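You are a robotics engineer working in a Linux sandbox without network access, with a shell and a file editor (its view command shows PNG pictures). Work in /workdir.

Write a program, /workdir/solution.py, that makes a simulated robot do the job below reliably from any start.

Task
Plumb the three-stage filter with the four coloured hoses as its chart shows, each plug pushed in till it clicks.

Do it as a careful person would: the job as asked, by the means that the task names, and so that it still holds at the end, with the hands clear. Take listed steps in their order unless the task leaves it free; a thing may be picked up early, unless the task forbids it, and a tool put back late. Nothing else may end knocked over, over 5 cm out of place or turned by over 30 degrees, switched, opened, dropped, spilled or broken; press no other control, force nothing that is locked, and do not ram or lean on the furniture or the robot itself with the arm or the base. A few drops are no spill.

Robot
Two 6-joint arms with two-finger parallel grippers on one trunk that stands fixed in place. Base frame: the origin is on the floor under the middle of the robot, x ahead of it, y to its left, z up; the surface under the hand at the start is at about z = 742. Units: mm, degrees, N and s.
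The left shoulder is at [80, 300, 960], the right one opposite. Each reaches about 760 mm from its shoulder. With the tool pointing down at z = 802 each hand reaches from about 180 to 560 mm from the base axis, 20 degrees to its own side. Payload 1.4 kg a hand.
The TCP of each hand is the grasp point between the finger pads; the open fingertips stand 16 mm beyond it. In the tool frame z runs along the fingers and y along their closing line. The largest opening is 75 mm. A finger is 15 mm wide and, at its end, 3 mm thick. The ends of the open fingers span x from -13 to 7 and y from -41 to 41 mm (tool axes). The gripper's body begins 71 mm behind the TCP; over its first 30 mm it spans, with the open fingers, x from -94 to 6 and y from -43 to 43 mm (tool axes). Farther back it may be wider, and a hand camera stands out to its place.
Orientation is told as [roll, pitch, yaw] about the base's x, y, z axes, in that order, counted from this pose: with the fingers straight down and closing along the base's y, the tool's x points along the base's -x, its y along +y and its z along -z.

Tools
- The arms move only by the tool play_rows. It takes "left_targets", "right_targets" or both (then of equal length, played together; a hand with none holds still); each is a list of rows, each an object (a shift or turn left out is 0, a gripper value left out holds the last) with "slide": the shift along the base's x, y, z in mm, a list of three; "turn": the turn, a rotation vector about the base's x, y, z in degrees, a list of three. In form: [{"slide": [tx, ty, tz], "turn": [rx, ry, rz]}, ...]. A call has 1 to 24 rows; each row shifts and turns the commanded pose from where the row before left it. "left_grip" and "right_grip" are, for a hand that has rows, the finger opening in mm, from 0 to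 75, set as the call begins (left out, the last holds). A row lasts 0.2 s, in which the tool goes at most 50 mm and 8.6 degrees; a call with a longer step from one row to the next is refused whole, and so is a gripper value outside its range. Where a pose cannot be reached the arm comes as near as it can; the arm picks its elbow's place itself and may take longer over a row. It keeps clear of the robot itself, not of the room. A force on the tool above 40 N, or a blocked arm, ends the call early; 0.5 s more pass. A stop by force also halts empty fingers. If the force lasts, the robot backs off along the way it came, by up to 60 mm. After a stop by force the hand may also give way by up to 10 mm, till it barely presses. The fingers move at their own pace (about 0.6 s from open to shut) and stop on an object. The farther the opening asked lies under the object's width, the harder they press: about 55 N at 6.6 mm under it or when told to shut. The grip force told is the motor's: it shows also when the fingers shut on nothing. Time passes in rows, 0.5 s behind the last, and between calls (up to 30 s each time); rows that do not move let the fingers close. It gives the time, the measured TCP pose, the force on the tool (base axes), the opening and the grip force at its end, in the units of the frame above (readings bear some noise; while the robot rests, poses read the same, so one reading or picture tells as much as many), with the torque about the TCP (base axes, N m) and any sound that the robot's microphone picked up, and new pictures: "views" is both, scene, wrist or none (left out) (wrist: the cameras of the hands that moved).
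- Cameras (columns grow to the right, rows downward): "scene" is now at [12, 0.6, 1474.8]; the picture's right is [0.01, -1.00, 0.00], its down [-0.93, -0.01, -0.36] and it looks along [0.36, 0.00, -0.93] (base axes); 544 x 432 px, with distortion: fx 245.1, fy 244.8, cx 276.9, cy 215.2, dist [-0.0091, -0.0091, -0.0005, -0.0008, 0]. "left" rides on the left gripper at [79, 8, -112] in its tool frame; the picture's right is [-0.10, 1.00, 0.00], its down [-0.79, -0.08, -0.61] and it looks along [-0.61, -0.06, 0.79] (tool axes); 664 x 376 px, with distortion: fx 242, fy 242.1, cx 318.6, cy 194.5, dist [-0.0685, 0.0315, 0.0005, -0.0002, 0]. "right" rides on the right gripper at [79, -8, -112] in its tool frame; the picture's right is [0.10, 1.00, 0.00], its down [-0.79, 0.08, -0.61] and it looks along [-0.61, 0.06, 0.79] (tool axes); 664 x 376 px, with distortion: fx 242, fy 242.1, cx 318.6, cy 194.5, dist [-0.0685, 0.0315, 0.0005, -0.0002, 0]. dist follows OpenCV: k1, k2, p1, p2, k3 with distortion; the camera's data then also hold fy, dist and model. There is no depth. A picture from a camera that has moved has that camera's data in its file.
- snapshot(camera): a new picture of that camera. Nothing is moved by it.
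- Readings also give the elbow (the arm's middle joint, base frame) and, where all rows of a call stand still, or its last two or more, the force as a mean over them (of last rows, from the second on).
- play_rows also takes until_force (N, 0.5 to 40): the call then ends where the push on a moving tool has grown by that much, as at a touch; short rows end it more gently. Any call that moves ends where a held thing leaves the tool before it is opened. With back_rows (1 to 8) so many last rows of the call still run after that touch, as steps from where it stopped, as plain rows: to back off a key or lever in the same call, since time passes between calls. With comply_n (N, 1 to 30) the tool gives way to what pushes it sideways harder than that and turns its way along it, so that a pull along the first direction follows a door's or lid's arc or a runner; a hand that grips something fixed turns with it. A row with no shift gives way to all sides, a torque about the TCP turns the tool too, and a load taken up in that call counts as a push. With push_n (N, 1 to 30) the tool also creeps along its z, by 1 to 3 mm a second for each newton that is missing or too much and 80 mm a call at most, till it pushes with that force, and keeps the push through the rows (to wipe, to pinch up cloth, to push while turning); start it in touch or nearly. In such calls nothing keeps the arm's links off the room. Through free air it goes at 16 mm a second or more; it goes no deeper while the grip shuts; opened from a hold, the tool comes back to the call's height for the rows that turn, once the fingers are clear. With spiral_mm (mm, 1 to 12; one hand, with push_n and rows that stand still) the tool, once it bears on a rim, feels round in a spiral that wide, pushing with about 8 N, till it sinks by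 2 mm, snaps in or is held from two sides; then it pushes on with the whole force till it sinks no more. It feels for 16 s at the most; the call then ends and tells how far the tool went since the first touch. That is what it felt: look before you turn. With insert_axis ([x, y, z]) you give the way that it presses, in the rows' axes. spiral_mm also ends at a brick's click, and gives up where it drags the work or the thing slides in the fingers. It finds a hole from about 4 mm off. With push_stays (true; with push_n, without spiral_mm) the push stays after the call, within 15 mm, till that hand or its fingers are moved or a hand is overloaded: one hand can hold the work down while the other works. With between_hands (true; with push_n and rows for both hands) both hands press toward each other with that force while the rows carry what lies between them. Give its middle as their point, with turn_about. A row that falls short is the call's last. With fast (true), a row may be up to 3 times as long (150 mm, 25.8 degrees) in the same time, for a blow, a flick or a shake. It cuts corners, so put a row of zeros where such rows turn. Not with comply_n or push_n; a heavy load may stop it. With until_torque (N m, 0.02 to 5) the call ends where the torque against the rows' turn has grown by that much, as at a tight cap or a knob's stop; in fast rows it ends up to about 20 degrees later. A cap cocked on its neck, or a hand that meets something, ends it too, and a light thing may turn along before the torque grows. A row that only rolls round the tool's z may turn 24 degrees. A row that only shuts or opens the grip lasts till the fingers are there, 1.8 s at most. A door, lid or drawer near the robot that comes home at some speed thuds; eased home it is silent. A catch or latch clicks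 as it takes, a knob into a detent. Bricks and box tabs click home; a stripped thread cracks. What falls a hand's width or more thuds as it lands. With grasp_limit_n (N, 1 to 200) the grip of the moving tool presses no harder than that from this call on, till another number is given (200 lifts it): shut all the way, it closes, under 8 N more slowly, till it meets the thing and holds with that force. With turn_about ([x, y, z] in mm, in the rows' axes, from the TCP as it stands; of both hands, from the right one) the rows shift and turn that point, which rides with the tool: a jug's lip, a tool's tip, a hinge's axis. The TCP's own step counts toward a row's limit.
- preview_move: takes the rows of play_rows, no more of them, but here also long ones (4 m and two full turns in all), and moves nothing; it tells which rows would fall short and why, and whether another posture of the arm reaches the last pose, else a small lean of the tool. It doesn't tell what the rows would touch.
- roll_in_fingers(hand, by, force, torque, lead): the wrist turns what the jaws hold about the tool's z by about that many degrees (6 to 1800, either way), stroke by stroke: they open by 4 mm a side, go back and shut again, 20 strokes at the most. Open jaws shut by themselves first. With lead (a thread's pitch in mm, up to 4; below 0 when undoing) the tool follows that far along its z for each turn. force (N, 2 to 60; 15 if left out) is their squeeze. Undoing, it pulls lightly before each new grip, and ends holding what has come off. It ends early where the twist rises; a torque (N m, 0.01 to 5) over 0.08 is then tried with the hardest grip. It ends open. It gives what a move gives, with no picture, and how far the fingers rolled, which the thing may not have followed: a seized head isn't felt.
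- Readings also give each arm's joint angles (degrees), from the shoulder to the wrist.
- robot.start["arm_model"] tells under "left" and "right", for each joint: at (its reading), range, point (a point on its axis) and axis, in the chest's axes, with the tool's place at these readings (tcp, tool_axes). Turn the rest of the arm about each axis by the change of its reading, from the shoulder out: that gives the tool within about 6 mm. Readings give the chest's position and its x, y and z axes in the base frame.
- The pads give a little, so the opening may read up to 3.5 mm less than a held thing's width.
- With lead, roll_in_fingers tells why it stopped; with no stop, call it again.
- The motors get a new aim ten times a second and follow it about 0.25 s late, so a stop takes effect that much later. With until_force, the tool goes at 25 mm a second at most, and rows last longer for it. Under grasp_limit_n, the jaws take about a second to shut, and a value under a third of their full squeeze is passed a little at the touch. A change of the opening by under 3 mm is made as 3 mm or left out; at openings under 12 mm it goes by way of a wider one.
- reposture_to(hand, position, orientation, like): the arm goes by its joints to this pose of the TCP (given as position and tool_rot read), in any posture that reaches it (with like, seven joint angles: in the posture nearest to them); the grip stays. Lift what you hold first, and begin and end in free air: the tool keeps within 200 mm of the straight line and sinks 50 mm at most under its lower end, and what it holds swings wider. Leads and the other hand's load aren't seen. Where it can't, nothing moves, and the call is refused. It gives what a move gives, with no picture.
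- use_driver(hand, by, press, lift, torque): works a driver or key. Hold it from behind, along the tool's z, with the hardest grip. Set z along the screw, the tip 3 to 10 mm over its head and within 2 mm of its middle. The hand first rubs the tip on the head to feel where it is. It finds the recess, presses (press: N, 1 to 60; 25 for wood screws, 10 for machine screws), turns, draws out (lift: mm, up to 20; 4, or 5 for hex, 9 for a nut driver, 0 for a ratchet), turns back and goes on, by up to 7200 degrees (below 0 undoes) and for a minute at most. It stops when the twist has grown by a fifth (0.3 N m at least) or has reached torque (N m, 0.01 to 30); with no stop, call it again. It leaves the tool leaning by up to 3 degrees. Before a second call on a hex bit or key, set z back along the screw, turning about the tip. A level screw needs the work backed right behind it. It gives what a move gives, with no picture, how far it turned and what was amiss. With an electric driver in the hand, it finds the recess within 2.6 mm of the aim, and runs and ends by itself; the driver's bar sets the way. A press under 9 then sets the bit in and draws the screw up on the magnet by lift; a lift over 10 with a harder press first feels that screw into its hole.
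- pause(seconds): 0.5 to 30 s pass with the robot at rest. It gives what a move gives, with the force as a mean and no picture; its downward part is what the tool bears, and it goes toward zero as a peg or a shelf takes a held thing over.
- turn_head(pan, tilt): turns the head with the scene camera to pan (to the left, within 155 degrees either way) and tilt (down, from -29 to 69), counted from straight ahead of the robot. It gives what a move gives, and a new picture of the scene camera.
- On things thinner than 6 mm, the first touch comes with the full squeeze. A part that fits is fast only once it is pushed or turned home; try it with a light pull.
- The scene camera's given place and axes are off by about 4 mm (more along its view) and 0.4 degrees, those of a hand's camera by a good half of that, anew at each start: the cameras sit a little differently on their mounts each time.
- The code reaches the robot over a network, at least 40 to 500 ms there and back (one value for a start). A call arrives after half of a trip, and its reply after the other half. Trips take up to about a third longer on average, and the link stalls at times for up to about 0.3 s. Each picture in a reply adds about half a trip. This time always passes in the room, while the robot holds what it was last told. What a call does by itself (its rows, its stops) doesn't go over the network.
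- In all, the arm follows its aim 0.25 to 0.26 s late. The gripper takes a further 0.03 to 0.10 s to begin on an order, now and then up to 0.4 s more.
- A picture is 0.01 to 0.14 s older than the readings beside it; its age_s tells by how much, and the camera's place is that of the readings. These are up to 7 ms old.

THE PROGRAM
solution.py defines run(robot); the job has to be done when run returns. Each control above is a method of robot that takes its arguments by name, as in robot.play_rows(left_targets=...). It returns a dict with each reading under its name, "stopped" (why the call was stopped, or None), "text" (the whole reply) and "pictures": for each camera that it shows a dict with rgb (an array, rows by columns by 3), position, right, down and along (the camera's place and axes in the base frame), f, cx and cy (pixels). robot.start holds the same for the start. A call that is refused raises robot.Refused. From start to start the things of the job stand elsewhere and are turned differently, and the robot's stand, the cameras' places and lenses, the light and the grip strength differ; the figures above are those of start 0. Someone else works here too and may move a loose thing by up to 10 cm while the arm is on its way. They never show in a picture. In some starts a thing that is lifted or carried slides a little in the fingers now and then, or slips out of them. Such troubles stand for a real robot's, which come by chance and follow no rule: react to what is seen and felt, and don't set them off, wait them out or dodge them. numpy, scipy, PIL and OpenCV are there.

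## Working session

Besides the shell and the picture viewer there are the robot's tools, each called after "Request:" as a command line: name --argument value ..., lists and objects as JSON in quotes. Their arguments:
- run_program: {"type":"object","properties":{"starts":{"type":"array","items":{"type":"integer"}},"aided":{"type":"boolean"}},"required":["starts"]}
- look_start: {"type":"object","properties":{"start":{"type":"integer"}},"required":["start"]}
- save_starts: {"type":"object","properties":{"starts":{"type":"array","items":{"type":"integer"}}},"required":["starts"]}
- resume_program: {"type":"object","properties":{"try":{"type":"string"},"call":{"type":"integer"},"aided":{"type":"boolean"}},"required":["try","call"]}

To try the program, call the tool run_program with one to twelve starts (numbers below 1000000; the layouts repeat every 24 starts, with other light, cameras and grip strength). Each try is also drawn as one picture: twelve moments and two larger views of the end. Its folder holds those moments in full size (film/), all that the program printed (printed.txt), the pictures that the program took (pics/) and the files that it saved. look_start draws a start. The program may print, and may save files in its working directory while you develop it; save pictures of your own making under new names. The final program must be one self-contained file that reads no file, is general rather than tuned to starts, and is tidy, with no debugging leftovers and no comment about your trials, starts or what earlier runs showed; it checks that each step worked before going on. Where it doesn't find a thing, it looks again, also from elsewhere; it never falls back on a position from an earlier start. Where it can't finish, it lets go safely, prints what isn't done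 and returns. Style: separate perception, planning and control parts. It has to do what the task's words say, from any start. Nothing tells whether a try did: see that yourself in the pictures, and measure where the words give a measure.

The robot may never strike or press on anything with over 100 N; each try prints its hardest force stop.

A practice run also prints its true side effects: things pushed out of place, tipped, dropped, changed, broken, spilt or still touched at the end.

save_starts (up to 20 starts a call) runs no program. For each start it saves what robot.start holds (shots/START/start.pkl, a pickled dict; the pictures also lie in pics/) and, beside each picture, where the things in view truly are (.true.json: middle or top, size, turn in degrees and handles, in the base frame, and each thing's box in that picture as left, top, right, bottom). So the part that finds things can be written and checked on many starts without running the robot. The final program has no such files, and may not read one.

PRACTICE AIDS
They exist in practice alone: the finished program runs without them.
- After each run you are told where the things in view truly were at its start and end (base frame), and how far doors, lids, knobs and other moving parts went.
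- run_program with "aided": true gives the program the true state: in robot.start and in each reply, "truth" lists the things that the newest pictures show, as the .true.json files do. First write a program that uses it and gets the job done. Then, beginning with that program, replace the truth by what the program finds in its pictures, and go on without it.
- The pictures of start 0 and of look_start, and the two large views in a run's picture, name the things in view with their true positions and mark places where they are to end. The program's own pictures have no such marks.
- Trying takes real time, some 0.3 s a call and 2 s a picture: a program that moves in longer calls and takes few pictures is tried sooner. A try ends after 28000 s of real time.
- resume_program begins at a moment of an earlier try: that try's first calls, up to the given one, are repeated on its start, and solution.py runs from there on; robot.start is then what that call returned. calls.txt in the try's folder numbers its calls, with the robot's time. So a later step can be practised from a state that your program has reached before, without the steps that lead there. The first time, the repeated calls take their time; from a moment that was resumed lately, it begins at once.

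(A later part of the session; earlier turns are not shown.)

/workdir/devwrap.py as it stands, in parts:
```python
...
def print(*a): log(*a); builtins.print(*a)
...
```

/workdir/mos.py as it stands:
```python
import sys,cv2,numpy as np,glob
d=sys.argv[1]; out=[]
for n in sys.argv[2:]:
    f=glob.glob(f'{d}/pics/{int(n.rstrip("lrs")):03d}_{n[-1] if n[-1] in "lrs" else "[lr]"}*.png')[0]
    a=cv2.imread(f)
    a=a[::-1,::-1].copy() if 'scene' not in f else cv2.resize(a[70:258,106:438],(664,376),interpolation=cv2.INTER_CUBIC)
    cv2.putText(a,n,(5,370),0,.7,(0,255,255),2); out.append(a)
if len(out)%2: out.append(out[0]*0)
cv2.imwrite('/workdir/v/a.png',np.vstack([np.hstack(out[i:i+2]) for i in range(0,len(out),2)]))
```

View /workdir/v/end0.png

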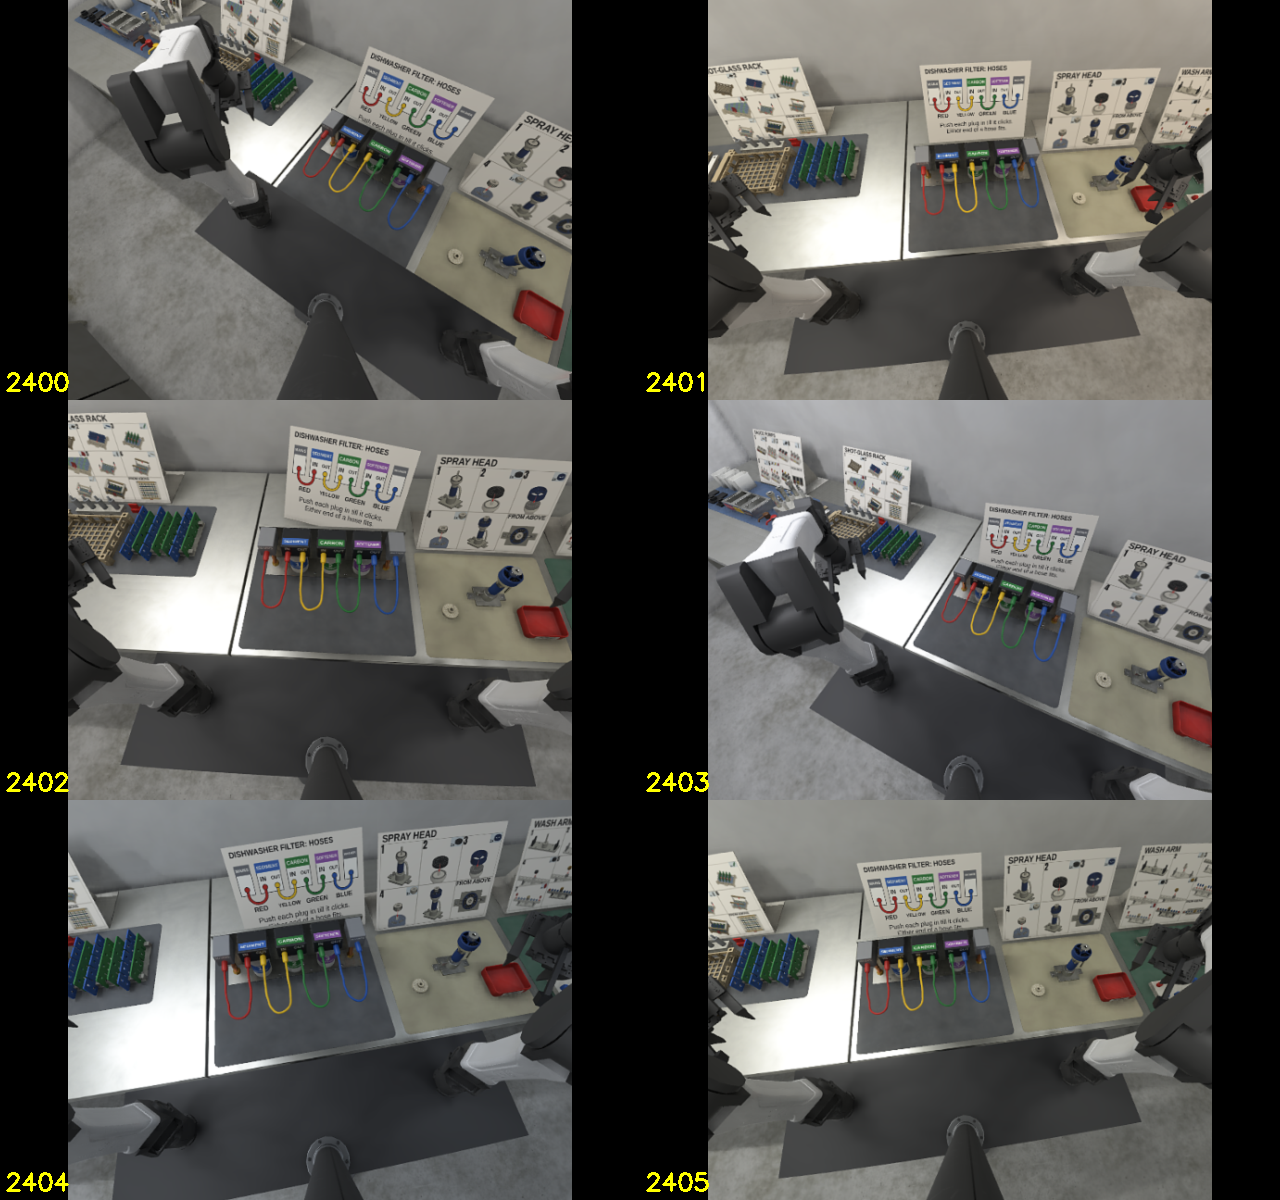

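View /workdir/v/end1.png

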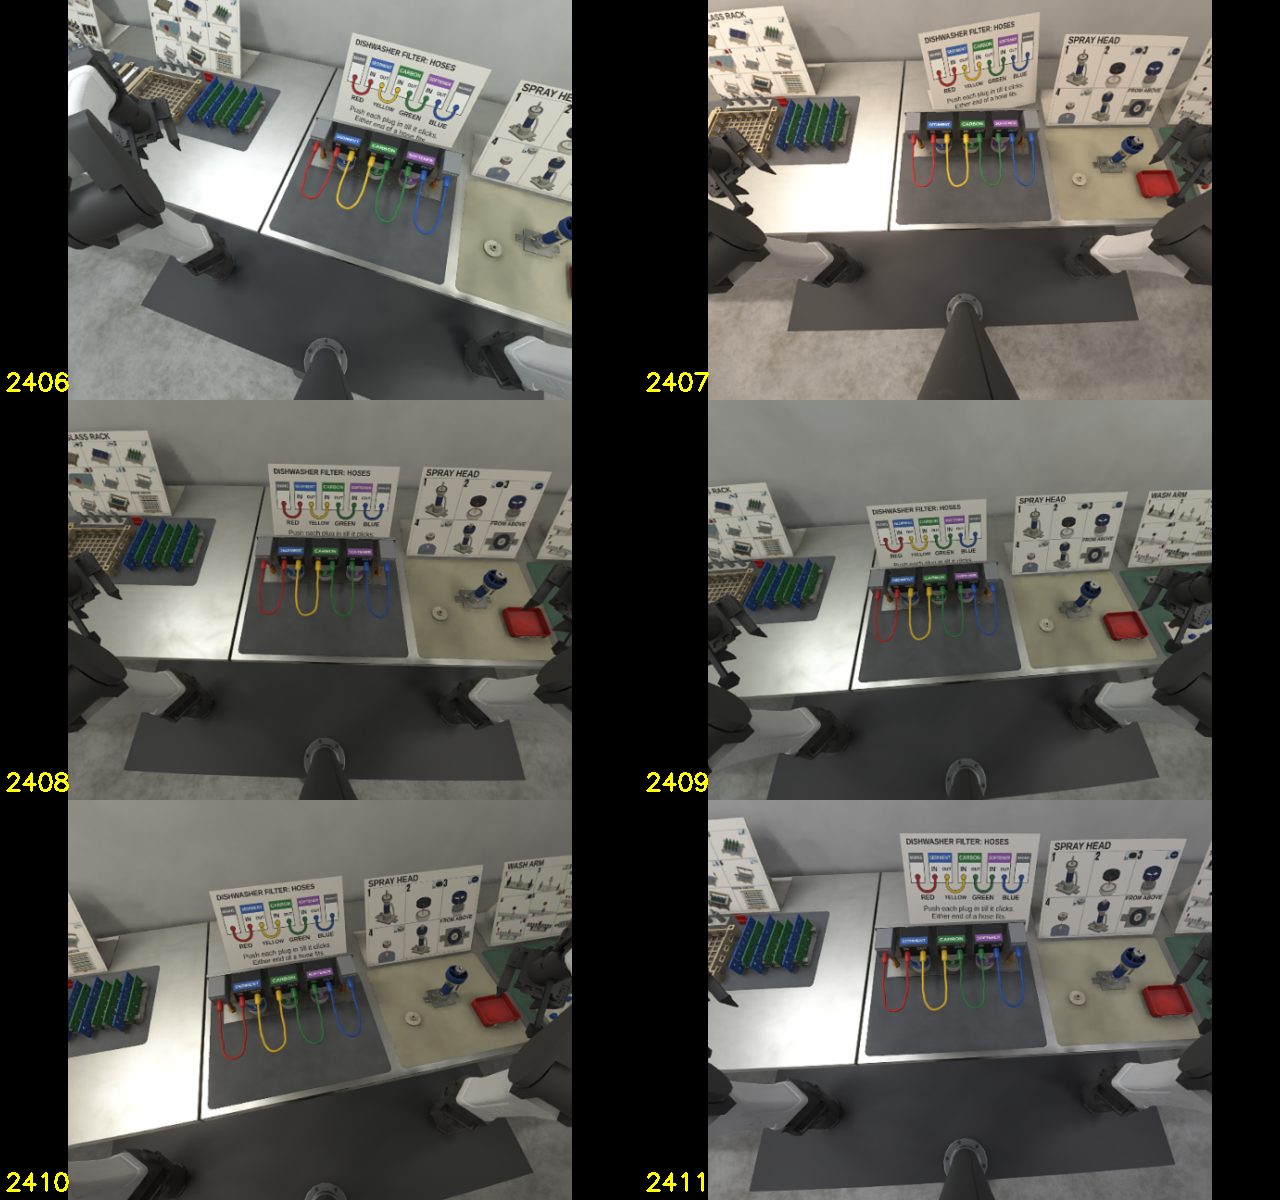

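View /workdir/v/end2.png

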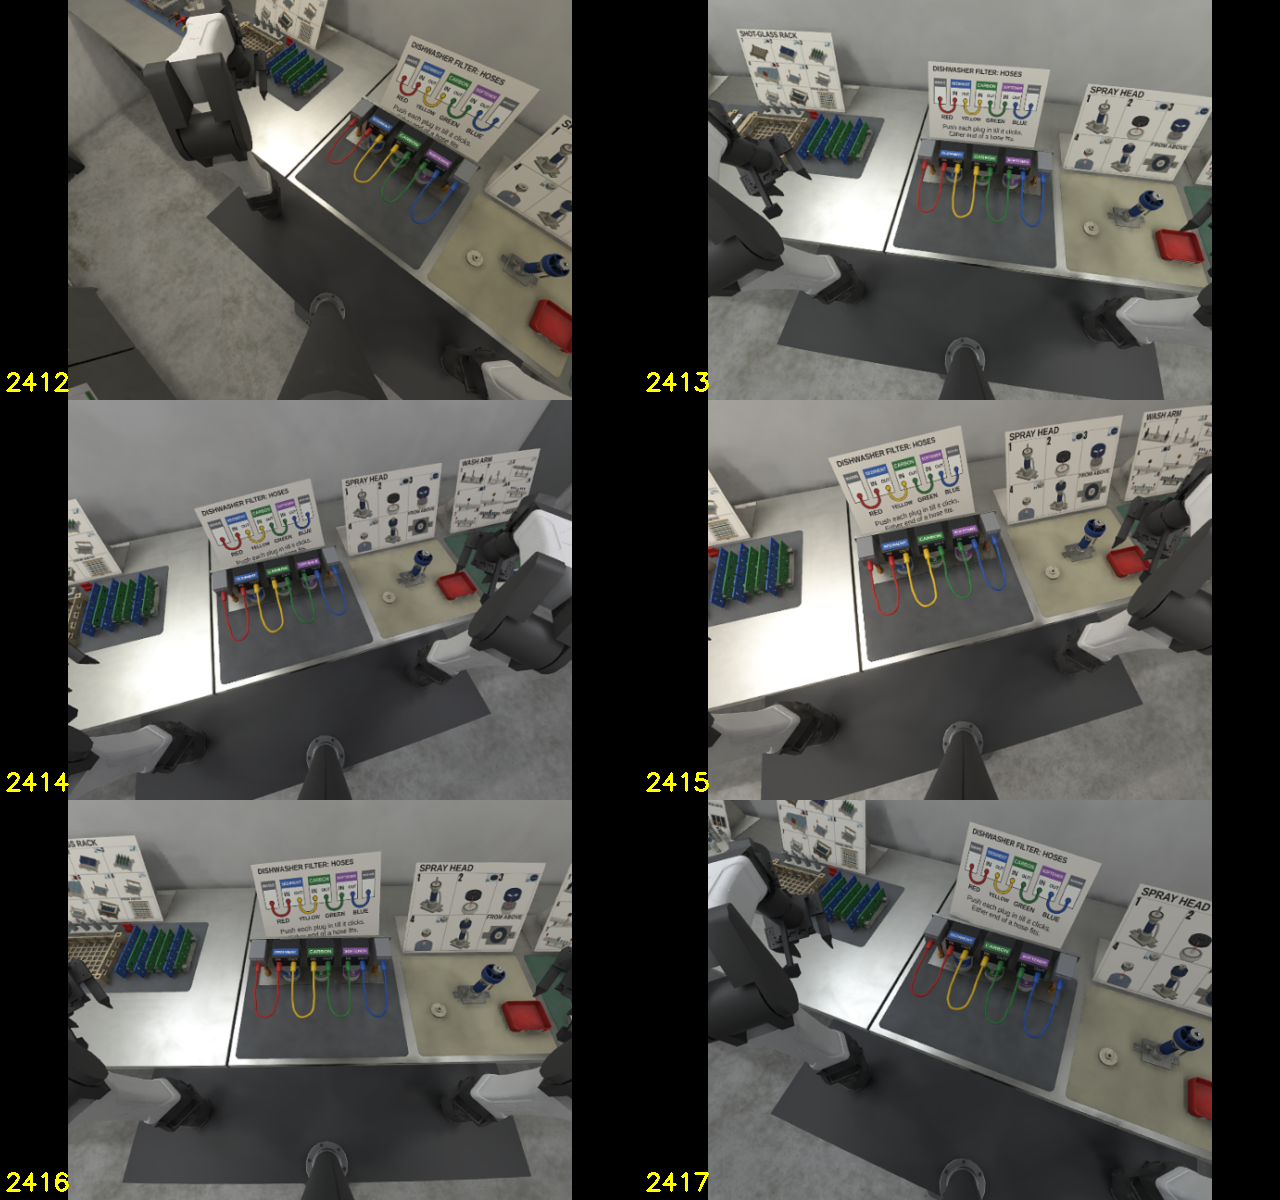

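View /workdir/v/end3.png

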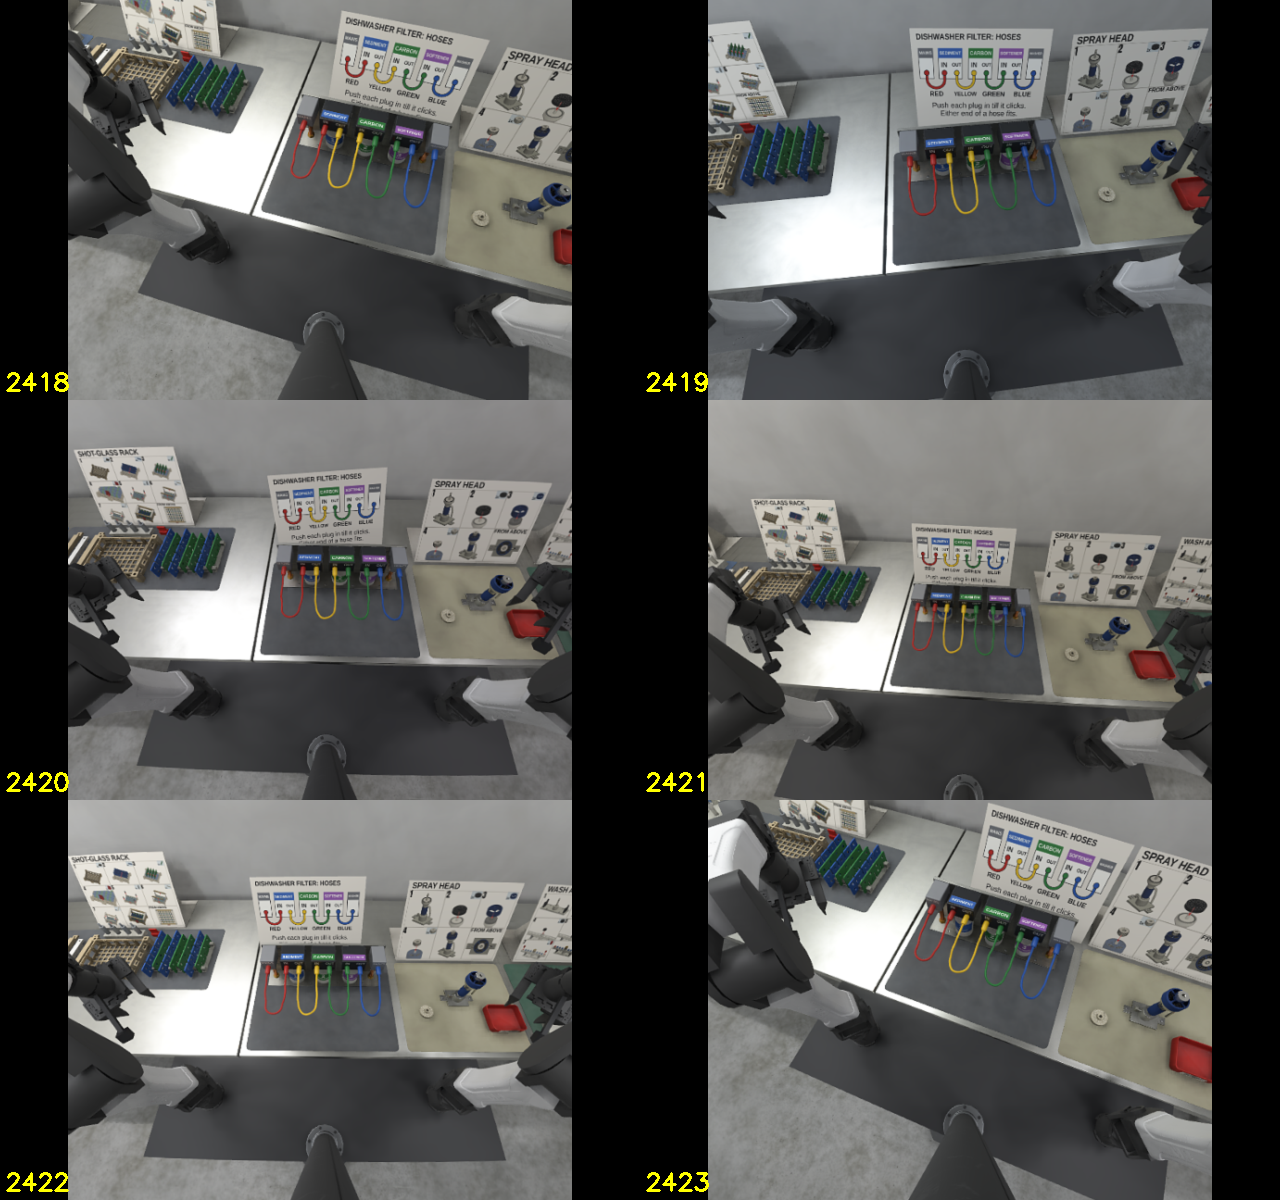

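```bash
cd /workdir && ls runs/024_start2410/pics | grep png | tr '\n' ' '; echo; sed -n 320,356p runs/024_start2410/calls.txt | cut -c1-200; python mos.py runs/024_start2410 332l 339s 345l 350l
```

```text
000_left.png 000_right.png 000_scene.png 004_scene.png 005_scene.png 007_right.png 010_right.png 014_left.png 020_left.png 026_left.png 032_left.png 038_scene.png 040_left.png 043_left.png 045_left.png 050_left.png 056_left.png 060_left.png 067_scene.png 069_left.png 072_left.png 076_right.png 081_right.png 087_right.png 091_right.png 097_scene.png 099_left.png 101_left.png 105_right.png 110_right.png 116_right.png 121_right.png 125_right.png 128_right.png 134_right.png 138_right.png 141_right.png 150_right.png 154_right.png 160_right.png 163_right.png 165_right.png 168_right.png 175_right.png 178_right.png 186_scene.png 188_left.png 190_left.png 193_right.png 198_right.png 203_right.png 208_right.png 211_right.png 213_right.png 217_right.png 221_right.png 230_right.png 233_left.png 238_left.png 240_left.png 245_left.png 248_left.png 251_left.png 253_left.png 255_left.png 261_left.png 267_left.png 270_left.png 273_left.png 275_left.png 278_left.png 284_left.png 287_left.png 289_left.png 293_left.png 300_scene.png 302_left.png 304_left.png 306_left.png 310_left.png 315_left.png 320_left.png 322_left.png 324_left.png 328_left.png 331_left.png 338_left.png 341_left.png 344_left.png 346_left.png 352_left.png 356_left.png 360_left.png 363_left.png 372_left.png 376_left.png 378_left.png 380_left.png 383_left.png 385_scene.png 387_left.png 391_left.png 396_left.png 399_left.png 401_left.png 403_left.png 410_left.png 412_left.png 415_left.png 421_scene.png 423_left.png 427_left.png 432_left.png 436_left.png 439_left.png 441_left.png 444_left.png 449_left.png 451_left.png 454_left.png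 462_left.png 467_left.png 469_left.png 474_left.png 477_left.png 479_left.png 481_left.png 483_left.png 489_left.png 493_left.png 500_left.png 503_right.png 
320 631.4 s play_rows
321 636.6 s play_rows
322 638.3 s play_rows
323 639.7 s play_rows
324 641.3 s play_rows
325 643.5 s play_rows
326 643.9 s snapshot
327 647.2 s play_rows
328 649.0 s play_rows
329 650.7 s play_rows
330 651.1 s snapshot
331 653.3 s play_rows
332 653.7 s snapshot
333 655.9 s play_rows
334 656.4 s snapshot
335 660.4 s play_rows
336 663.6 s play_rows
337 664.2 s snapshot
338 668.5 s play_rows
339 669.0 s snapshot
340 672.8 s play_rows
341 673.2 s snapshot
342 676.7 s play_rows
343 678.6 s play_rows
344 680.3 s play_rows
345 680.8 s snapshot
346 684.0 s play_rows
347 685.2 s play_rows
348 686.6 s play_rows
349 688.5 s play_rows
350 689.0 s snapshot
351 692.3 s play_rows
352 693.8 s play_rows
353 694.2 s snapshot
354 697.2 s play_rows
355 697.7 s snapshot
356 701.1 s play_rowsTraceback (most recent call last):
  File "/workdir/mos.py", line 4, in <module>
    f=glob.glob(f'{d}/pics/{int(n.rstrip("lrs")):03d}_{n[-1] if n[-1] in "lrs" else "[lr]"}*.png')[0]
      ~~~~~~~~~~~~~~~~~~~~~~~~~~~~~~~~~~~~~~~~~~~~~~~~~~~~~~~~~~~~~~~~~~~~~~~~~~~~~~~~~~~~~~~~~~~~^^^
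IndexError: list index out of range
```

View /workdir/v/a.png

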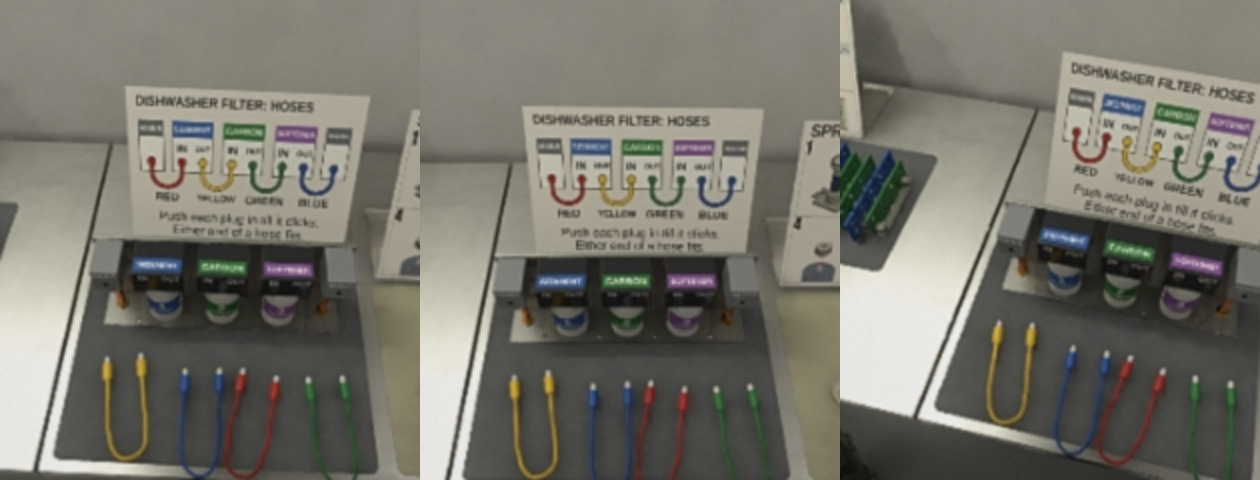

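```bash
cd /workdir && ls runs/025_start2417/pics | grep png | tr '\n' ' '; echo; head -60 runs/025_start2417/calls.txt | cut -c1-170
```

```text
000_left.png 000_right.png 000_scene.png 004_scene.png 005_scene.png 007_left.png 010_left.png 012_left.png 017_left.png 023_left.png 029_left.png 035_scene.png 037_left.png 039_left.png 044_right.png 048_right.png 051_right.png 057_right.png 061_right.png 068_scene.png 070_left.png 072_left.png 075_left.png 080_left.png 086_left.png 091_left.png 094_left.png 096_left.png 098_left.png 106_left.png 112_left.png 115_left.png 124_left.png 128_right.png 132_right.png 138_right.png 141_right.png 144_right.png 146_right.png 152_right.png 157_right.png 159_right.png 163_right.png 171_scene.png 173_left.png 175_left.png 177_left.png 181_left.png 187_left.png 192_left.png 194_left.png 196_left.png 200_left.png 204_left.png 212_left.png 216_left.png 218_left.png 220_left.png 224_left.png 226_scene.png 228_left.png 232_left.png 234_left.png 240_left.png 243_left.png 245_left.png 247_left.png 252_left.png 257_left.png 262_left.png 266_left.png 273_scene.png 275_left.png 277_left.png 279_left.png 283_left.png 288_left.png 293_left.png 295_left.png 297_left.png 299_left.png 304_left.png 308_left.png 318_left.png 322_left.png 324_left.png 329_left.png 332_left.png 336_left.png 338_left.png 340_left.png 344_left.png 347_left.png 359_scene.png 361_left.png 365_left.png 370_left.png 374_left.png 376_left.png 381_left.png 383_left.png 389_left.png 392_left.png 400_left.png 404_left.png 406_left.png 411_left.png 414_left.png 416_left.png 419_left.png 425_left.png 427_left.png 430_left.png 437_left.png 440_left.png 
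1 2.6 s play_rows
2 5.3 s play_rows
3 5.4 s snapshot
4 5.9 s snapshot
5 8.9 s play_rows
6 9.1 s snapshot
7 11.3 s play_rows
8 11.4 s snapshot
9 13.1 s play_rows
10 13.2 s snapshot
11 15.3 s play_rows
12 16.8 s play_rows
13 18.2 s play_rows
14 18.3 s snapshot
15 21.4 s play_rows
16 22.2 s play_rows
17 23.3 s play_rows
18 24.7 s play_rows
19 24.9 s snapshot
20 30.5 s play_rows
21 32.6 s play_rows
22 36.2 s play_rows
23 36.4 s snapshot
24 38.1 s play_rows
25 39.1 s play_rows
26 40.4 s play_rows
27 43.0 s play_rows
28 43.1 s snapshot
29 46.0 s play_rows
30 46.1 s snapshot
31 48.1 s play_rows
32 48.2 s snapshot
33 51.6 s play_rows
34 55.3 s play_rows
35 55.4 s snapshot
36 57.3 s play_rows
37 58.8 s play_rows
38 60.2 s play_rows
39 60.4 s snapshot
40 62.6 s play_rows
41 62.7 s snapshot
42 65.4 s play_rows
43 66.2 s play_rows
44 67.3 s play_rows
45 68.7 s play_rows
46 68.9 s snapshot
47 73.1 s play_rows
48 76.8 s play_rows
49 76.9 s snapshot
50 78.5 s play_rows
51 79.6 s play_rows
52 80.8 s play_rows
53 85.8 s play_rows
54 86.0 s snapshot
55 88.4 s play_rows
56 88.5 s snapshot
57 90.6 s play_rows
58 90.7 s snapshot
59 92.3 s play_rows
60 92.5 s snapshot
```

```bash
cd /workdir && python - <<'E'
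import glob,os
for d in ['runs/024_start2410','runs/025_start2417']:
    calls=[l.split() for l in open(d+'/calls.txt') if l.split() and l.split()[0].isdigit()]
    snaps=[c for c in calls if c[3] in('snapshot','turn_head')]
    pics=[os.path.basename(p)[:-4] for p in sorted(glob.glob(d+'/pics/*.png')) if not os.path.basename(p).startswith('000')]
    print(d,len(calls),calls[-1],len(snaps),len(pics))
    print(' '.join(f'{c[0]}:{p}' for c,p in zip(snaps,pics)))
E
for d in runs/02[45]_*; do echo -n "${d: -4}:$(tail -1 $d/calls.txt | awk '{print $2}') "; done; echo
rm -f v/a.png; python mos.py runs/024_start2410 378l 380l 383l 385s 387l 391l && ls -la v/a.png
```

```text
runs/024_start2410 454 ['454', '890.7', 's', 'play_rows'] 129 129
3:004_scene 4:005_scene 6:007_right 8:010_right 11:014_left 15:020_left 20:026_left 24:032_left 29:038_scene 31:040_left 33:043_left 35:045_left 39:050_left 44:056_left 47:060_left 52:067_scene 54:069_left 56:072_left 59:076_right 63:081_right 68:087_right 71:091_right 76:097_scene 78:099_left 80:101_left 83:105_right 87:110_right 92:116_right 96:121_right 100:125_right 102:128_right 108:134_right 111:138_right 114:141_right 121:150_right 125:154_right 130:160_right 133:163_right 135:165_right 137:168_right 143:175_right 146:178_right 153:186_scene 155:188_left 157:190_left 160:193_right 164:198_right 169:203_right 173:208_right 176:211_right 178:213_right 182:217_right 185:221_right 193:230_right 196:233_left 200:238_left 202:240_left 207:245_left 210:248_left 212:251_left 214:253_left 216:255_left 222:261_left 227:267_left 230:270_left 233:273_left 235:275_left 237:278_left 243:284_left 246:287_left 248:289_left 251:293_left 258:300_scene 260:302_left 262:304_left 264:306_left 268:310_left 273:315_left 277:320_left 279:322_left 281:324_left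 285:328_left 288:331_left 294:338_left 297:341_left 300:344_left 302:346_left 307:352_left 311:356_left 315:360_left 318:363_left 326:372_left 330:376_left 332:378_left 334:380_left 337:383_left 339:385_scene 341:387_left 345:391_left 350:396_left 353:399_left 355:401_left 357:403_left 363:410_left 365:412_left 368:415_left 374:421_scene 376:423_left 380:427_left 385:432_left 389:436_left 392:439_left 394:441_left 396:444_left 401:449_left 403:451_left 406:454_left 414:462_left 418:467_left 420:469_left 425:474_left 428:477_left 430:479_left 432:481_left 434:483_left 440:489_left 443:493_left 450:500_left 453:503_right
runs/025_start2417 394 ['394', '618.9', 's', 'play_rows'] 112 112
3:004_scene 4:005_scene 6:007_left 8:010_left 10:012_left 14:017_left 19:023_left 23:029_left 28:035_scene 30:037_left 32:039_left 35:044_right 39:048_right 41:051_right 46:057_right 49:061_right 54:068_scene 56:070_left 58:072_left 60:075_left 64:080_left 69:086_left 73:091_left 75:094_left 77:096_left 79:098_left 85:106_left 90:112_left 93:115_left 100:124_left 103:128_right 107:132_right 112:138_right 115:141_right 117:144_right 119:146_right 124:152_right 129:157_right 131:159_right 134:163_right 141:171_scene 143:173_left 145:175_left 147:177_left 151:181_left 156:187_left 160:192_left 162:194_left 164:196_left 168:200_left 171:204_left 178:212_left 182:216_left 184:218_left 186:220_left 189:224_left 191:226_scene 193:228_left 197:232_left 199:234_left 204:240_left 207:243_left 209:245_left 211:247_left 215:252_left 220:257_left 225:262_left 228:266_left 235:273_scene 237:275_left 239:277_left 241:279_left 245:283_left 250:288_left 254:293_left 256:295_left 258:297_left 260:299_left 265:304_left 268:308_left 277:318_left 281:322_left 283:324_left 288:329_left 291:332_left 294:336_left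 296:338_left 298:340_left 302:344_left 305:347_left 316:359_scene 318:361_left 322:365_left 327:370_left 331:374_left 333:376_left 337:381_left 339:383_left 345:389_left 348:392_left 355:400_left 359:404_left 361:406_left 366:411_left 369:414_left 371:416_left 373:419_left 379:425_left 381:427_left 384:430_left 391:437_left 393:440_left
2400:622.2 2403:595.9 2404:557.9 2408:753.0 2409:694.0 2410:890.7 2411:608.2 2412:752.4 2413:687.8 2416:582.0 2419:701.8 2421:659.1 2401:703.0 2402:605.5 2405:545.1 2406:694.5 2407:712.9 2414:693.9 2415:721.2 2417:618.9 2418:644.4 2420:650.3 2422:719.3 2423:633.0 
-rw-r--r-- 1 agent agent 1924380 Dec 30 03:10 v/a.png
```

View /workdir/v/a.png

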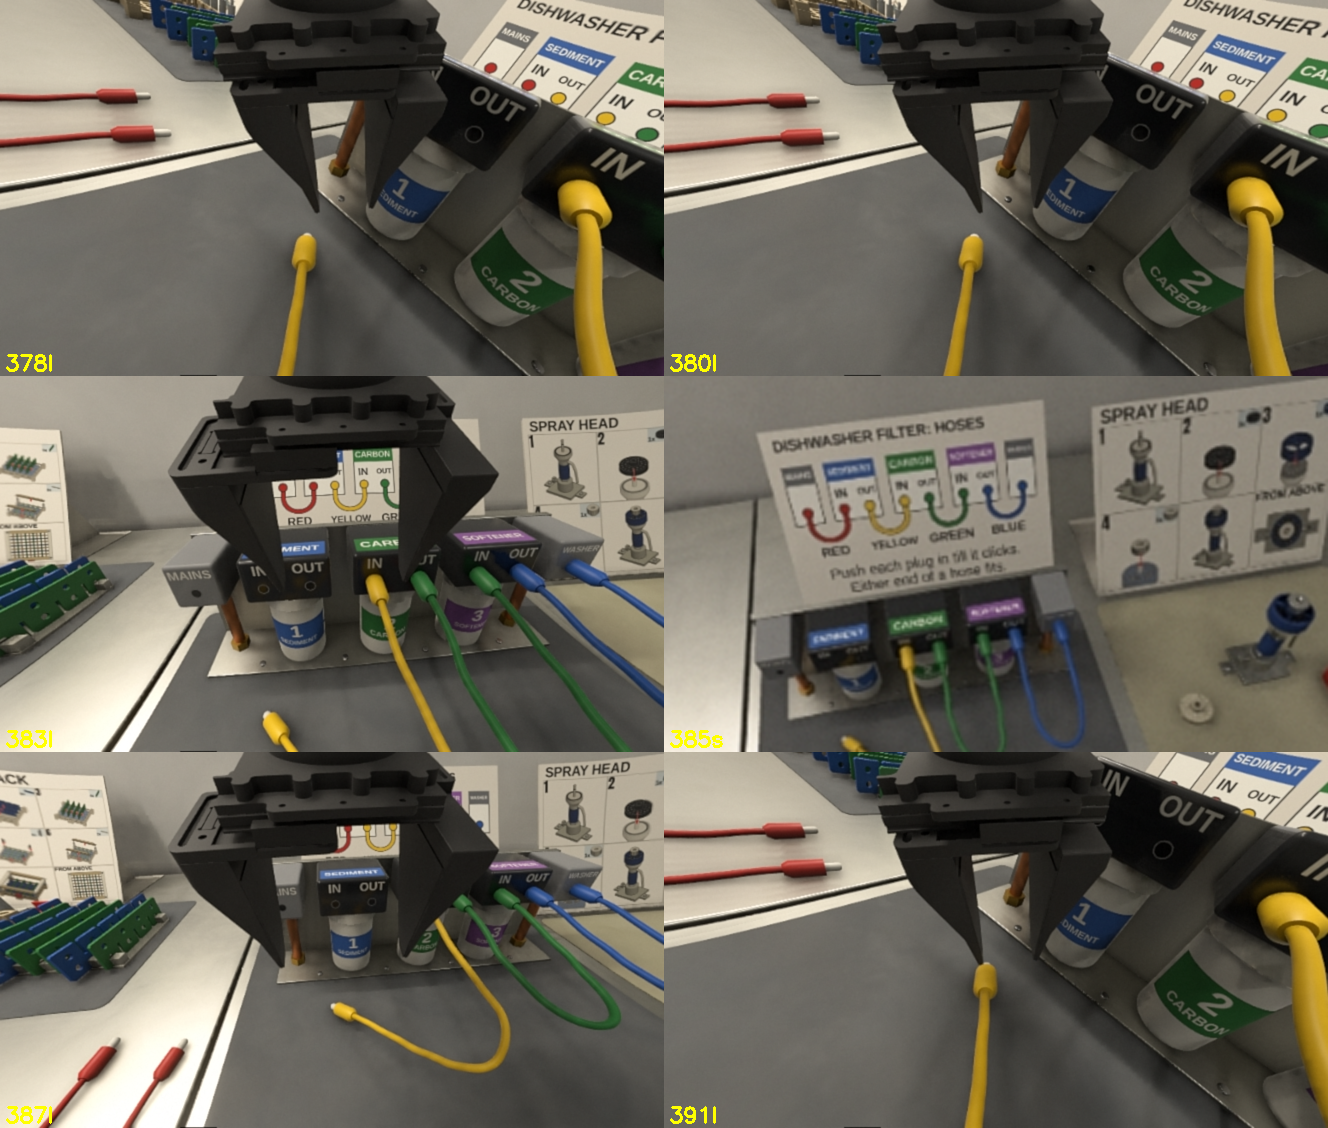

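```bash
cd /workdir && rm -f v/a.png; python mos.py runs/025_start2417 216l 218l 220l 224l 228l 232l && ls -la v/a.png; sed -n 176,200p runs/025_start2417/calls.txt
```

```text
-rw-r--r-- 1 agent agent 1916331 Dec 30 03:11 v/a.png
176 276.1 s play_rows
177 278.1 s play_rows
178 278.3 s snapshot
179 281.2 s play_rows
180 282.6 s play_rows
181 284.3 s play_rows
182 284.4 s snapshot
183 286.8 s play_rows
184 286.9 s snapshot
185 289.1 s play_rows
186 289.2 s snapshot
187 291.5 s play_rows
188 294.2 s play_rows
189 294.3 s snapshot
190 298.4 s play_rows
191 298.6 s snapshot
192 301.7 s play_rows
193 301.9 s snapshot
194 304.9 s play_rows
195 306.6 s play_rows
196 308.0 s play_rows
197 308.1 s snapshot
198 310.1 s play_rows
199 310.3 s snapshot
200 312.8 s play_rows
```

View /workdir/v/a.png

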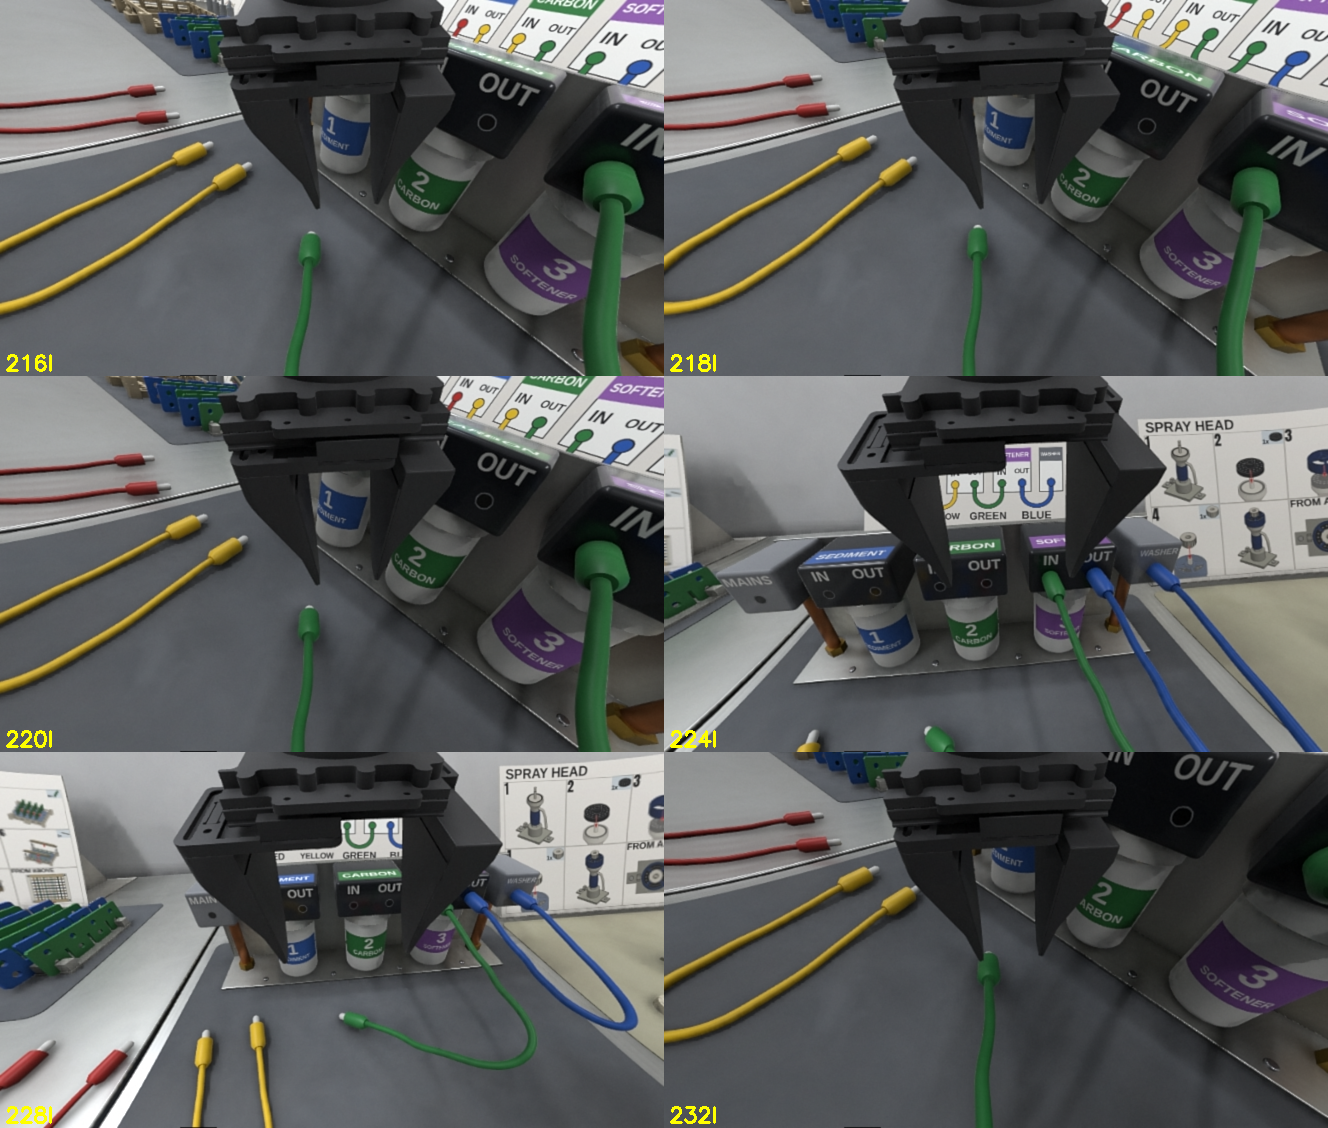

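```bash
cd /workdir && ls; ls src; wc -l src/*; cat build.py; grep -n "^def \|^class \|^# ---\|^# ===\|    def " solution.py
```

```text
ba0.py
ba1.pkl
ba1.py
ba2.py
build.py
dev.py
devwrap.py
e0.py
e1.py
e2.py
e3.py
e4.py
e5.py
e6.py
e7.py
e8.py
ed.py
exp_base.py
grips.py
held.py
heldS.pkl
keep
kin.py
lib.py
lint.py
marks.pkl
model4.py
mos.py
moved.py
pic.py
pics
runs
shots
solution.py
src
start0
sumr.sh
t1.py
t10.py
t11.py
t12.py
t13.py
t14.py
t15.py
t16.py
t17.py
t18.py
t19.py
t2.py
t20.py
t21.py
t22.py
t23.py
t24.py
t25.py
t26.py
t27.py
t28.py
t29.py
t3.py
t30.py
t31.py
t32.py
t33.py
t34.py
t35.py
t36.py
t37.py
t38.py
t4.py
t5.py
t6.py
t7.py
t8.py
t9.py
v
00_head.py
10_geometry.py
20_model.py
30_view.py
35_scene.py
40_locate.py
50_plugs.py
52_hoses.py
55_plan.py
60_arm.py
70_hand.py
80_job.py
   12 src/00_head.py
   59 src/10_geometry.py
  131 src/20_model.py
  101 src/30_view.py
   92 src/35_scene.py
  144 src/40_locate.py
  263 src/50_plugs.py
   49 src/52_hoses.py
  181 src/55_plan.py
  208 src/60_arm.py
  285 src/70_hand.py
  341 src/80_job.py
 1866 total
import sys,glob,re
src='\n\n\n'.join(open(f).read().strip('\n') for f in sorted(glob.glob('/workdir/src/*.py')))+'\n'
mode=sys.argv[1]
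if mode=='final':
    src=''.join(l for l in src.splitlines(True) if not l.strip().startswith(('trace(','Spy.')))
else:
    src+=open('/workdir/devwrap.py').read()
    src+=open(mode).read() if mode!='dev' else '\n_run=run\ndef run(robot): _run(Spy(robot))\n'
open('/workdir/solution.py','w').write(src); compile(src,'solution.py','exec'); print(len(src.splitlines()),'lines')
14:# ---------------------------------------------------------------- geometry
20:def unit_vector(v):
25:def turn(rotvec):
30:def turn_between(start, end):
35:def heading(yaw, rise=0.0):
40:def angles_of(direction):
46:def hand_axes(yaw=0.0, lean=0.0, roll=0.0):
52:class Pose:
55:    def __init__(self, p, R):
58:    def __matmul__(self, other):
61:    def inverse(self):
64:    def out(self, points):
67:    def into(self, points):
70:    def moved(self, shift=(0, 0, 0), rotvec=(0, 0, 0)):
74:# ---------------------------------------------------------------- what the things look like
103:def gripper_parts(gap):
114:def lettering(word, width, height, stroke):
134:def ring(inner, outer):
140:class Mark:
143:    def __init__(self, name, ink, margin, y, z, on_canister=False, coarse=True):
157:def filter_marks():
174:def rings(profile):
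184:class Plug:
187:    def __init__(self, centre, direction, score=0.0):
190:    def at(self, along):
193:    def frame(self):
197:    def carried(self, pose):
201:    def lowest(self):
206:# ---------------------------------------------------------------- perception: pictures
209:def white_balanced(rgb):
219:class View:
222:    def __init__(self, picture, pose=None):
238:    def strength(self, colour):
245:    def purity(self, colour, floor=6):
253:    def share(self, colour):
257:    def project(self, points, pose=None):
268:    def rays(self, pixels):
274:    def at_height(self, pixels, z):
278:    def inside(self, pixels, border=1):
281:    def hide(self, parts, pose, grow=0):
290:def sample(image, pixels):
299:def summit(scores, row, column):
308:# ---------------------------------------------------------------- perception: the filter and its chart from above
311:def patches(view, colour, purity):
324:def label_rows(view):
338:def find_filter(view, table_height):
348:def read_chart(view):
368:def table_map(view, image, x_range, y_range, step=3.0):
375:def plug_places(view, colour):
385:def bend_place(view, colour, plugs):
394:def clutter(view, y):
401:# ---------------------------------------------------------------- perception: the hand camera's place
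404:class Locator:
409:    def __init__(self):
412:    def stamp(self, view, mark, pose):
441:    def matches(self, view, grey, blocked, pose, reach, plugged):
474:    def solve(view, found, start, prior, slack):
480:        def misfit(v):
490:    def agreeing(self, view, found, prior):
508:    def settle(self, view, grey, blocked, pose, prior, plugged):
519:    def locate(self, view, plugged=()):
545:# ---------------------------------------------------------------- perception: plugs
548:def outline(view, frame, points, spacing):
563:def covered_by(view, frame, points, pixels, margin):
568:def colour_edges(view, colour, inner, lines):
579:def white_edges(view, lines):
584:def edges_of(view, colour, plug, reach):
617:def fit_plug(views, colour, plug, belief, reaches=(5, 3, 2, 2)):
628:        def offsets(frame):
635:        def misfit(v):
645:def resting_height(rise):
650:def on_table(plug):
657:def likeness(view, share, centres, directions):
666:    def mean(image, places):
683:def table_zone(view):
692:def find_plugs(view, colour):
734:def plug_gap(a, b):
740:def refine_plug(views, colour, plug):
745:def room_beside(view, plug, colours):
762:def fit_held(view, colour, tool, held):
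767:    def belief(plug):
778:def find_held(view, colour, tool, held):
793:def plug_in_port(port, depth=TIP - SHOULDER):
797:def depth_in_port(view, colour, port):
810:# ---------------------------------------------------------------- perception: hoses that lie across each other
815:def grown(mask, pixels):
820:def pieces(mask, touching):
827:def in_line(one, other):
835:def cuts_in(mask, spot, plug_radius):
842:def find_crossings(view, colours):
859:# ---------------------------------------------------------------- planning: the order of the work
872:def zone_of(ports):
876:def crowding(y, others, width):
880:def possible_steps(chart, lies, covers, middle, parking):
889:        def stretch(place, limit):
893:        def fetching(goal):
909:def plan_steps(chart, lies, covers, middle, parking, tried):
928:def hook_among(crossings):
937:def unhooking_way(plug, pivot, others):
952:# ---------------------------------------------------------------- planning: how a plug is held
960:class Grasp(namedtuple('Grasp', 'lean roll left right')):
964:    def opening(self):
967:    def pose(self, plug):
978:def pointing_in(x, y, z):
983:def hand_for(held, plug):
991:def hose_line(one, other):
999:def hand_points(opening):
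1006:def grasp_cost(plug, grasp, points, hoses):
1023:def grasps_for(plug, room, hoses):
1034:def leftmost_first(plugs):
1040:# ---------------------------------------------------------------- control: one arm
1050:class Chain:
1053:    def __init__(self, model, chest):
1061:    def forward(self, joints):
1071:    def pose(self, joints):
1074:    def solve(self, pose, joints):
1085:    def margin(self, joints):
1088:    def lead(self, joints, force):
1093:class Arm:
1097:    def __init__(self, robot, side):
1107:    def note(self, reply):
1117:    def rise(self, axes):
1122:    def pose(self):
1126:    def as_read(self, pose):
1130:    def joints_for(self, pose):
1133:    def picture(self):
1140:    def correct(self, view):
1145:    def centre_camera(self, aside):
1150:    def play(self, path, pace, grip=None, **options):
1165:    def move(self, *poses, pace=BRISK, grip=None):
1174:    def swing_to(self, pose):
1184:    def grip(self, opening, **options):
1187:    def run_up(self, pose, way, back):
1194:    def come_to(self, pose, run_up, pace=SLOW):
1204:    def meets_robot(self, pose):
1208:    def reaches(self, pose):
1213:class Push:
1217:    def __init__(self, arm):
1223:    def advance(self):
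1226:    def ramp(self, start, end):
1229:    def play(self, forces, advance, pace):
1237:    def to(self, force, advance, pace=2 * SLOW):
1241:    def thrust(self, force):
1246:    def ease(self, back):
1250:# ---------------------------------------------------------------- control: what a hand does
1262:class Setback(Exception):
1266:class Hand:
1269:    def __init__(self, robot, side, locator, plugged):
1275:    def look(self):
1281:    def go(self, *poses, **options):
1286:    def overhead(self):
1291:    def own_side(self, y):
1296:    def rest(self):
1303:    def go_to_look(self, x, y, yaw, lean, z=OVER_LOOPS):
1309:    def survey(self, colour, place, count):
1322:    def look_down(self, y):
1327:    def find_again(self, colour, plug, survey):
1341:    def pick(self, colour, plug, grasp, survey):
1368:    def holds(self):
1371:    def check_hold(self):
1375:    def see_held(self):
1387:    def tip(self):
1390:    def bring(self, *places, pace=CAREFUL):
1395:    def carry(self, y, z):
1400:    def lower(self, *places):
1407:    def set_down(self, y):
1412:    def let_go(self):
1417:    def line_up(self, tip, run_up, within):
1430:    def touch_face(self, spot, run_up):
1441:    def insert(self, port):
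1468:    def clicked(self):
1471:    def press(self, push):
1477:    def take_in_port(self, port, lean):
1492:    def press_home(self, port):
1501:    def pull_out(self, colour, port):
1513:    def recover(self, aside):
1526:# ---------------------------------------------------------------- the job
1533:class Job:
1534:    def __init__(self, robot):
1546:    def overviews(self):
1554:    def study(self):
1570:    def take(self, side):
1576:    def working_side(self, y):
1579:    def places_of(self, colours):
1600:    def crossings_of(self, places):
1615:    def hoses_in_air(self, colour, plug):
1626:    def choose_grasp(self, first, colour, view, plugs, goals, least_lean):
1643:    def fetch(self, side, colour, view, plugs, goals, least_lean=0):
1655:    def survey(self, side, colour, place, count):
1661:    def unhook(self, crossings, places):
1682:    def shift(self, side, colour, view, plugs, spot):
1692:    def begin_hose(self, step, place):
1715:    def ports_of(self, colour):
1720:    def finish_hose(self, colour):
1735:    def undo_hose(self, colour):
1745:    def press_again(self, port):
1751:    def inspect(self, ports):
1772:    def colour_of(self, port):
1775:    def filled(self, colour):
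1778:    def unclicked(self):
1781:    def next_step(self):
1810:    def recover(self):
1819:    def work(self):
1837:    def report(self):
1845:def run(robot):
```

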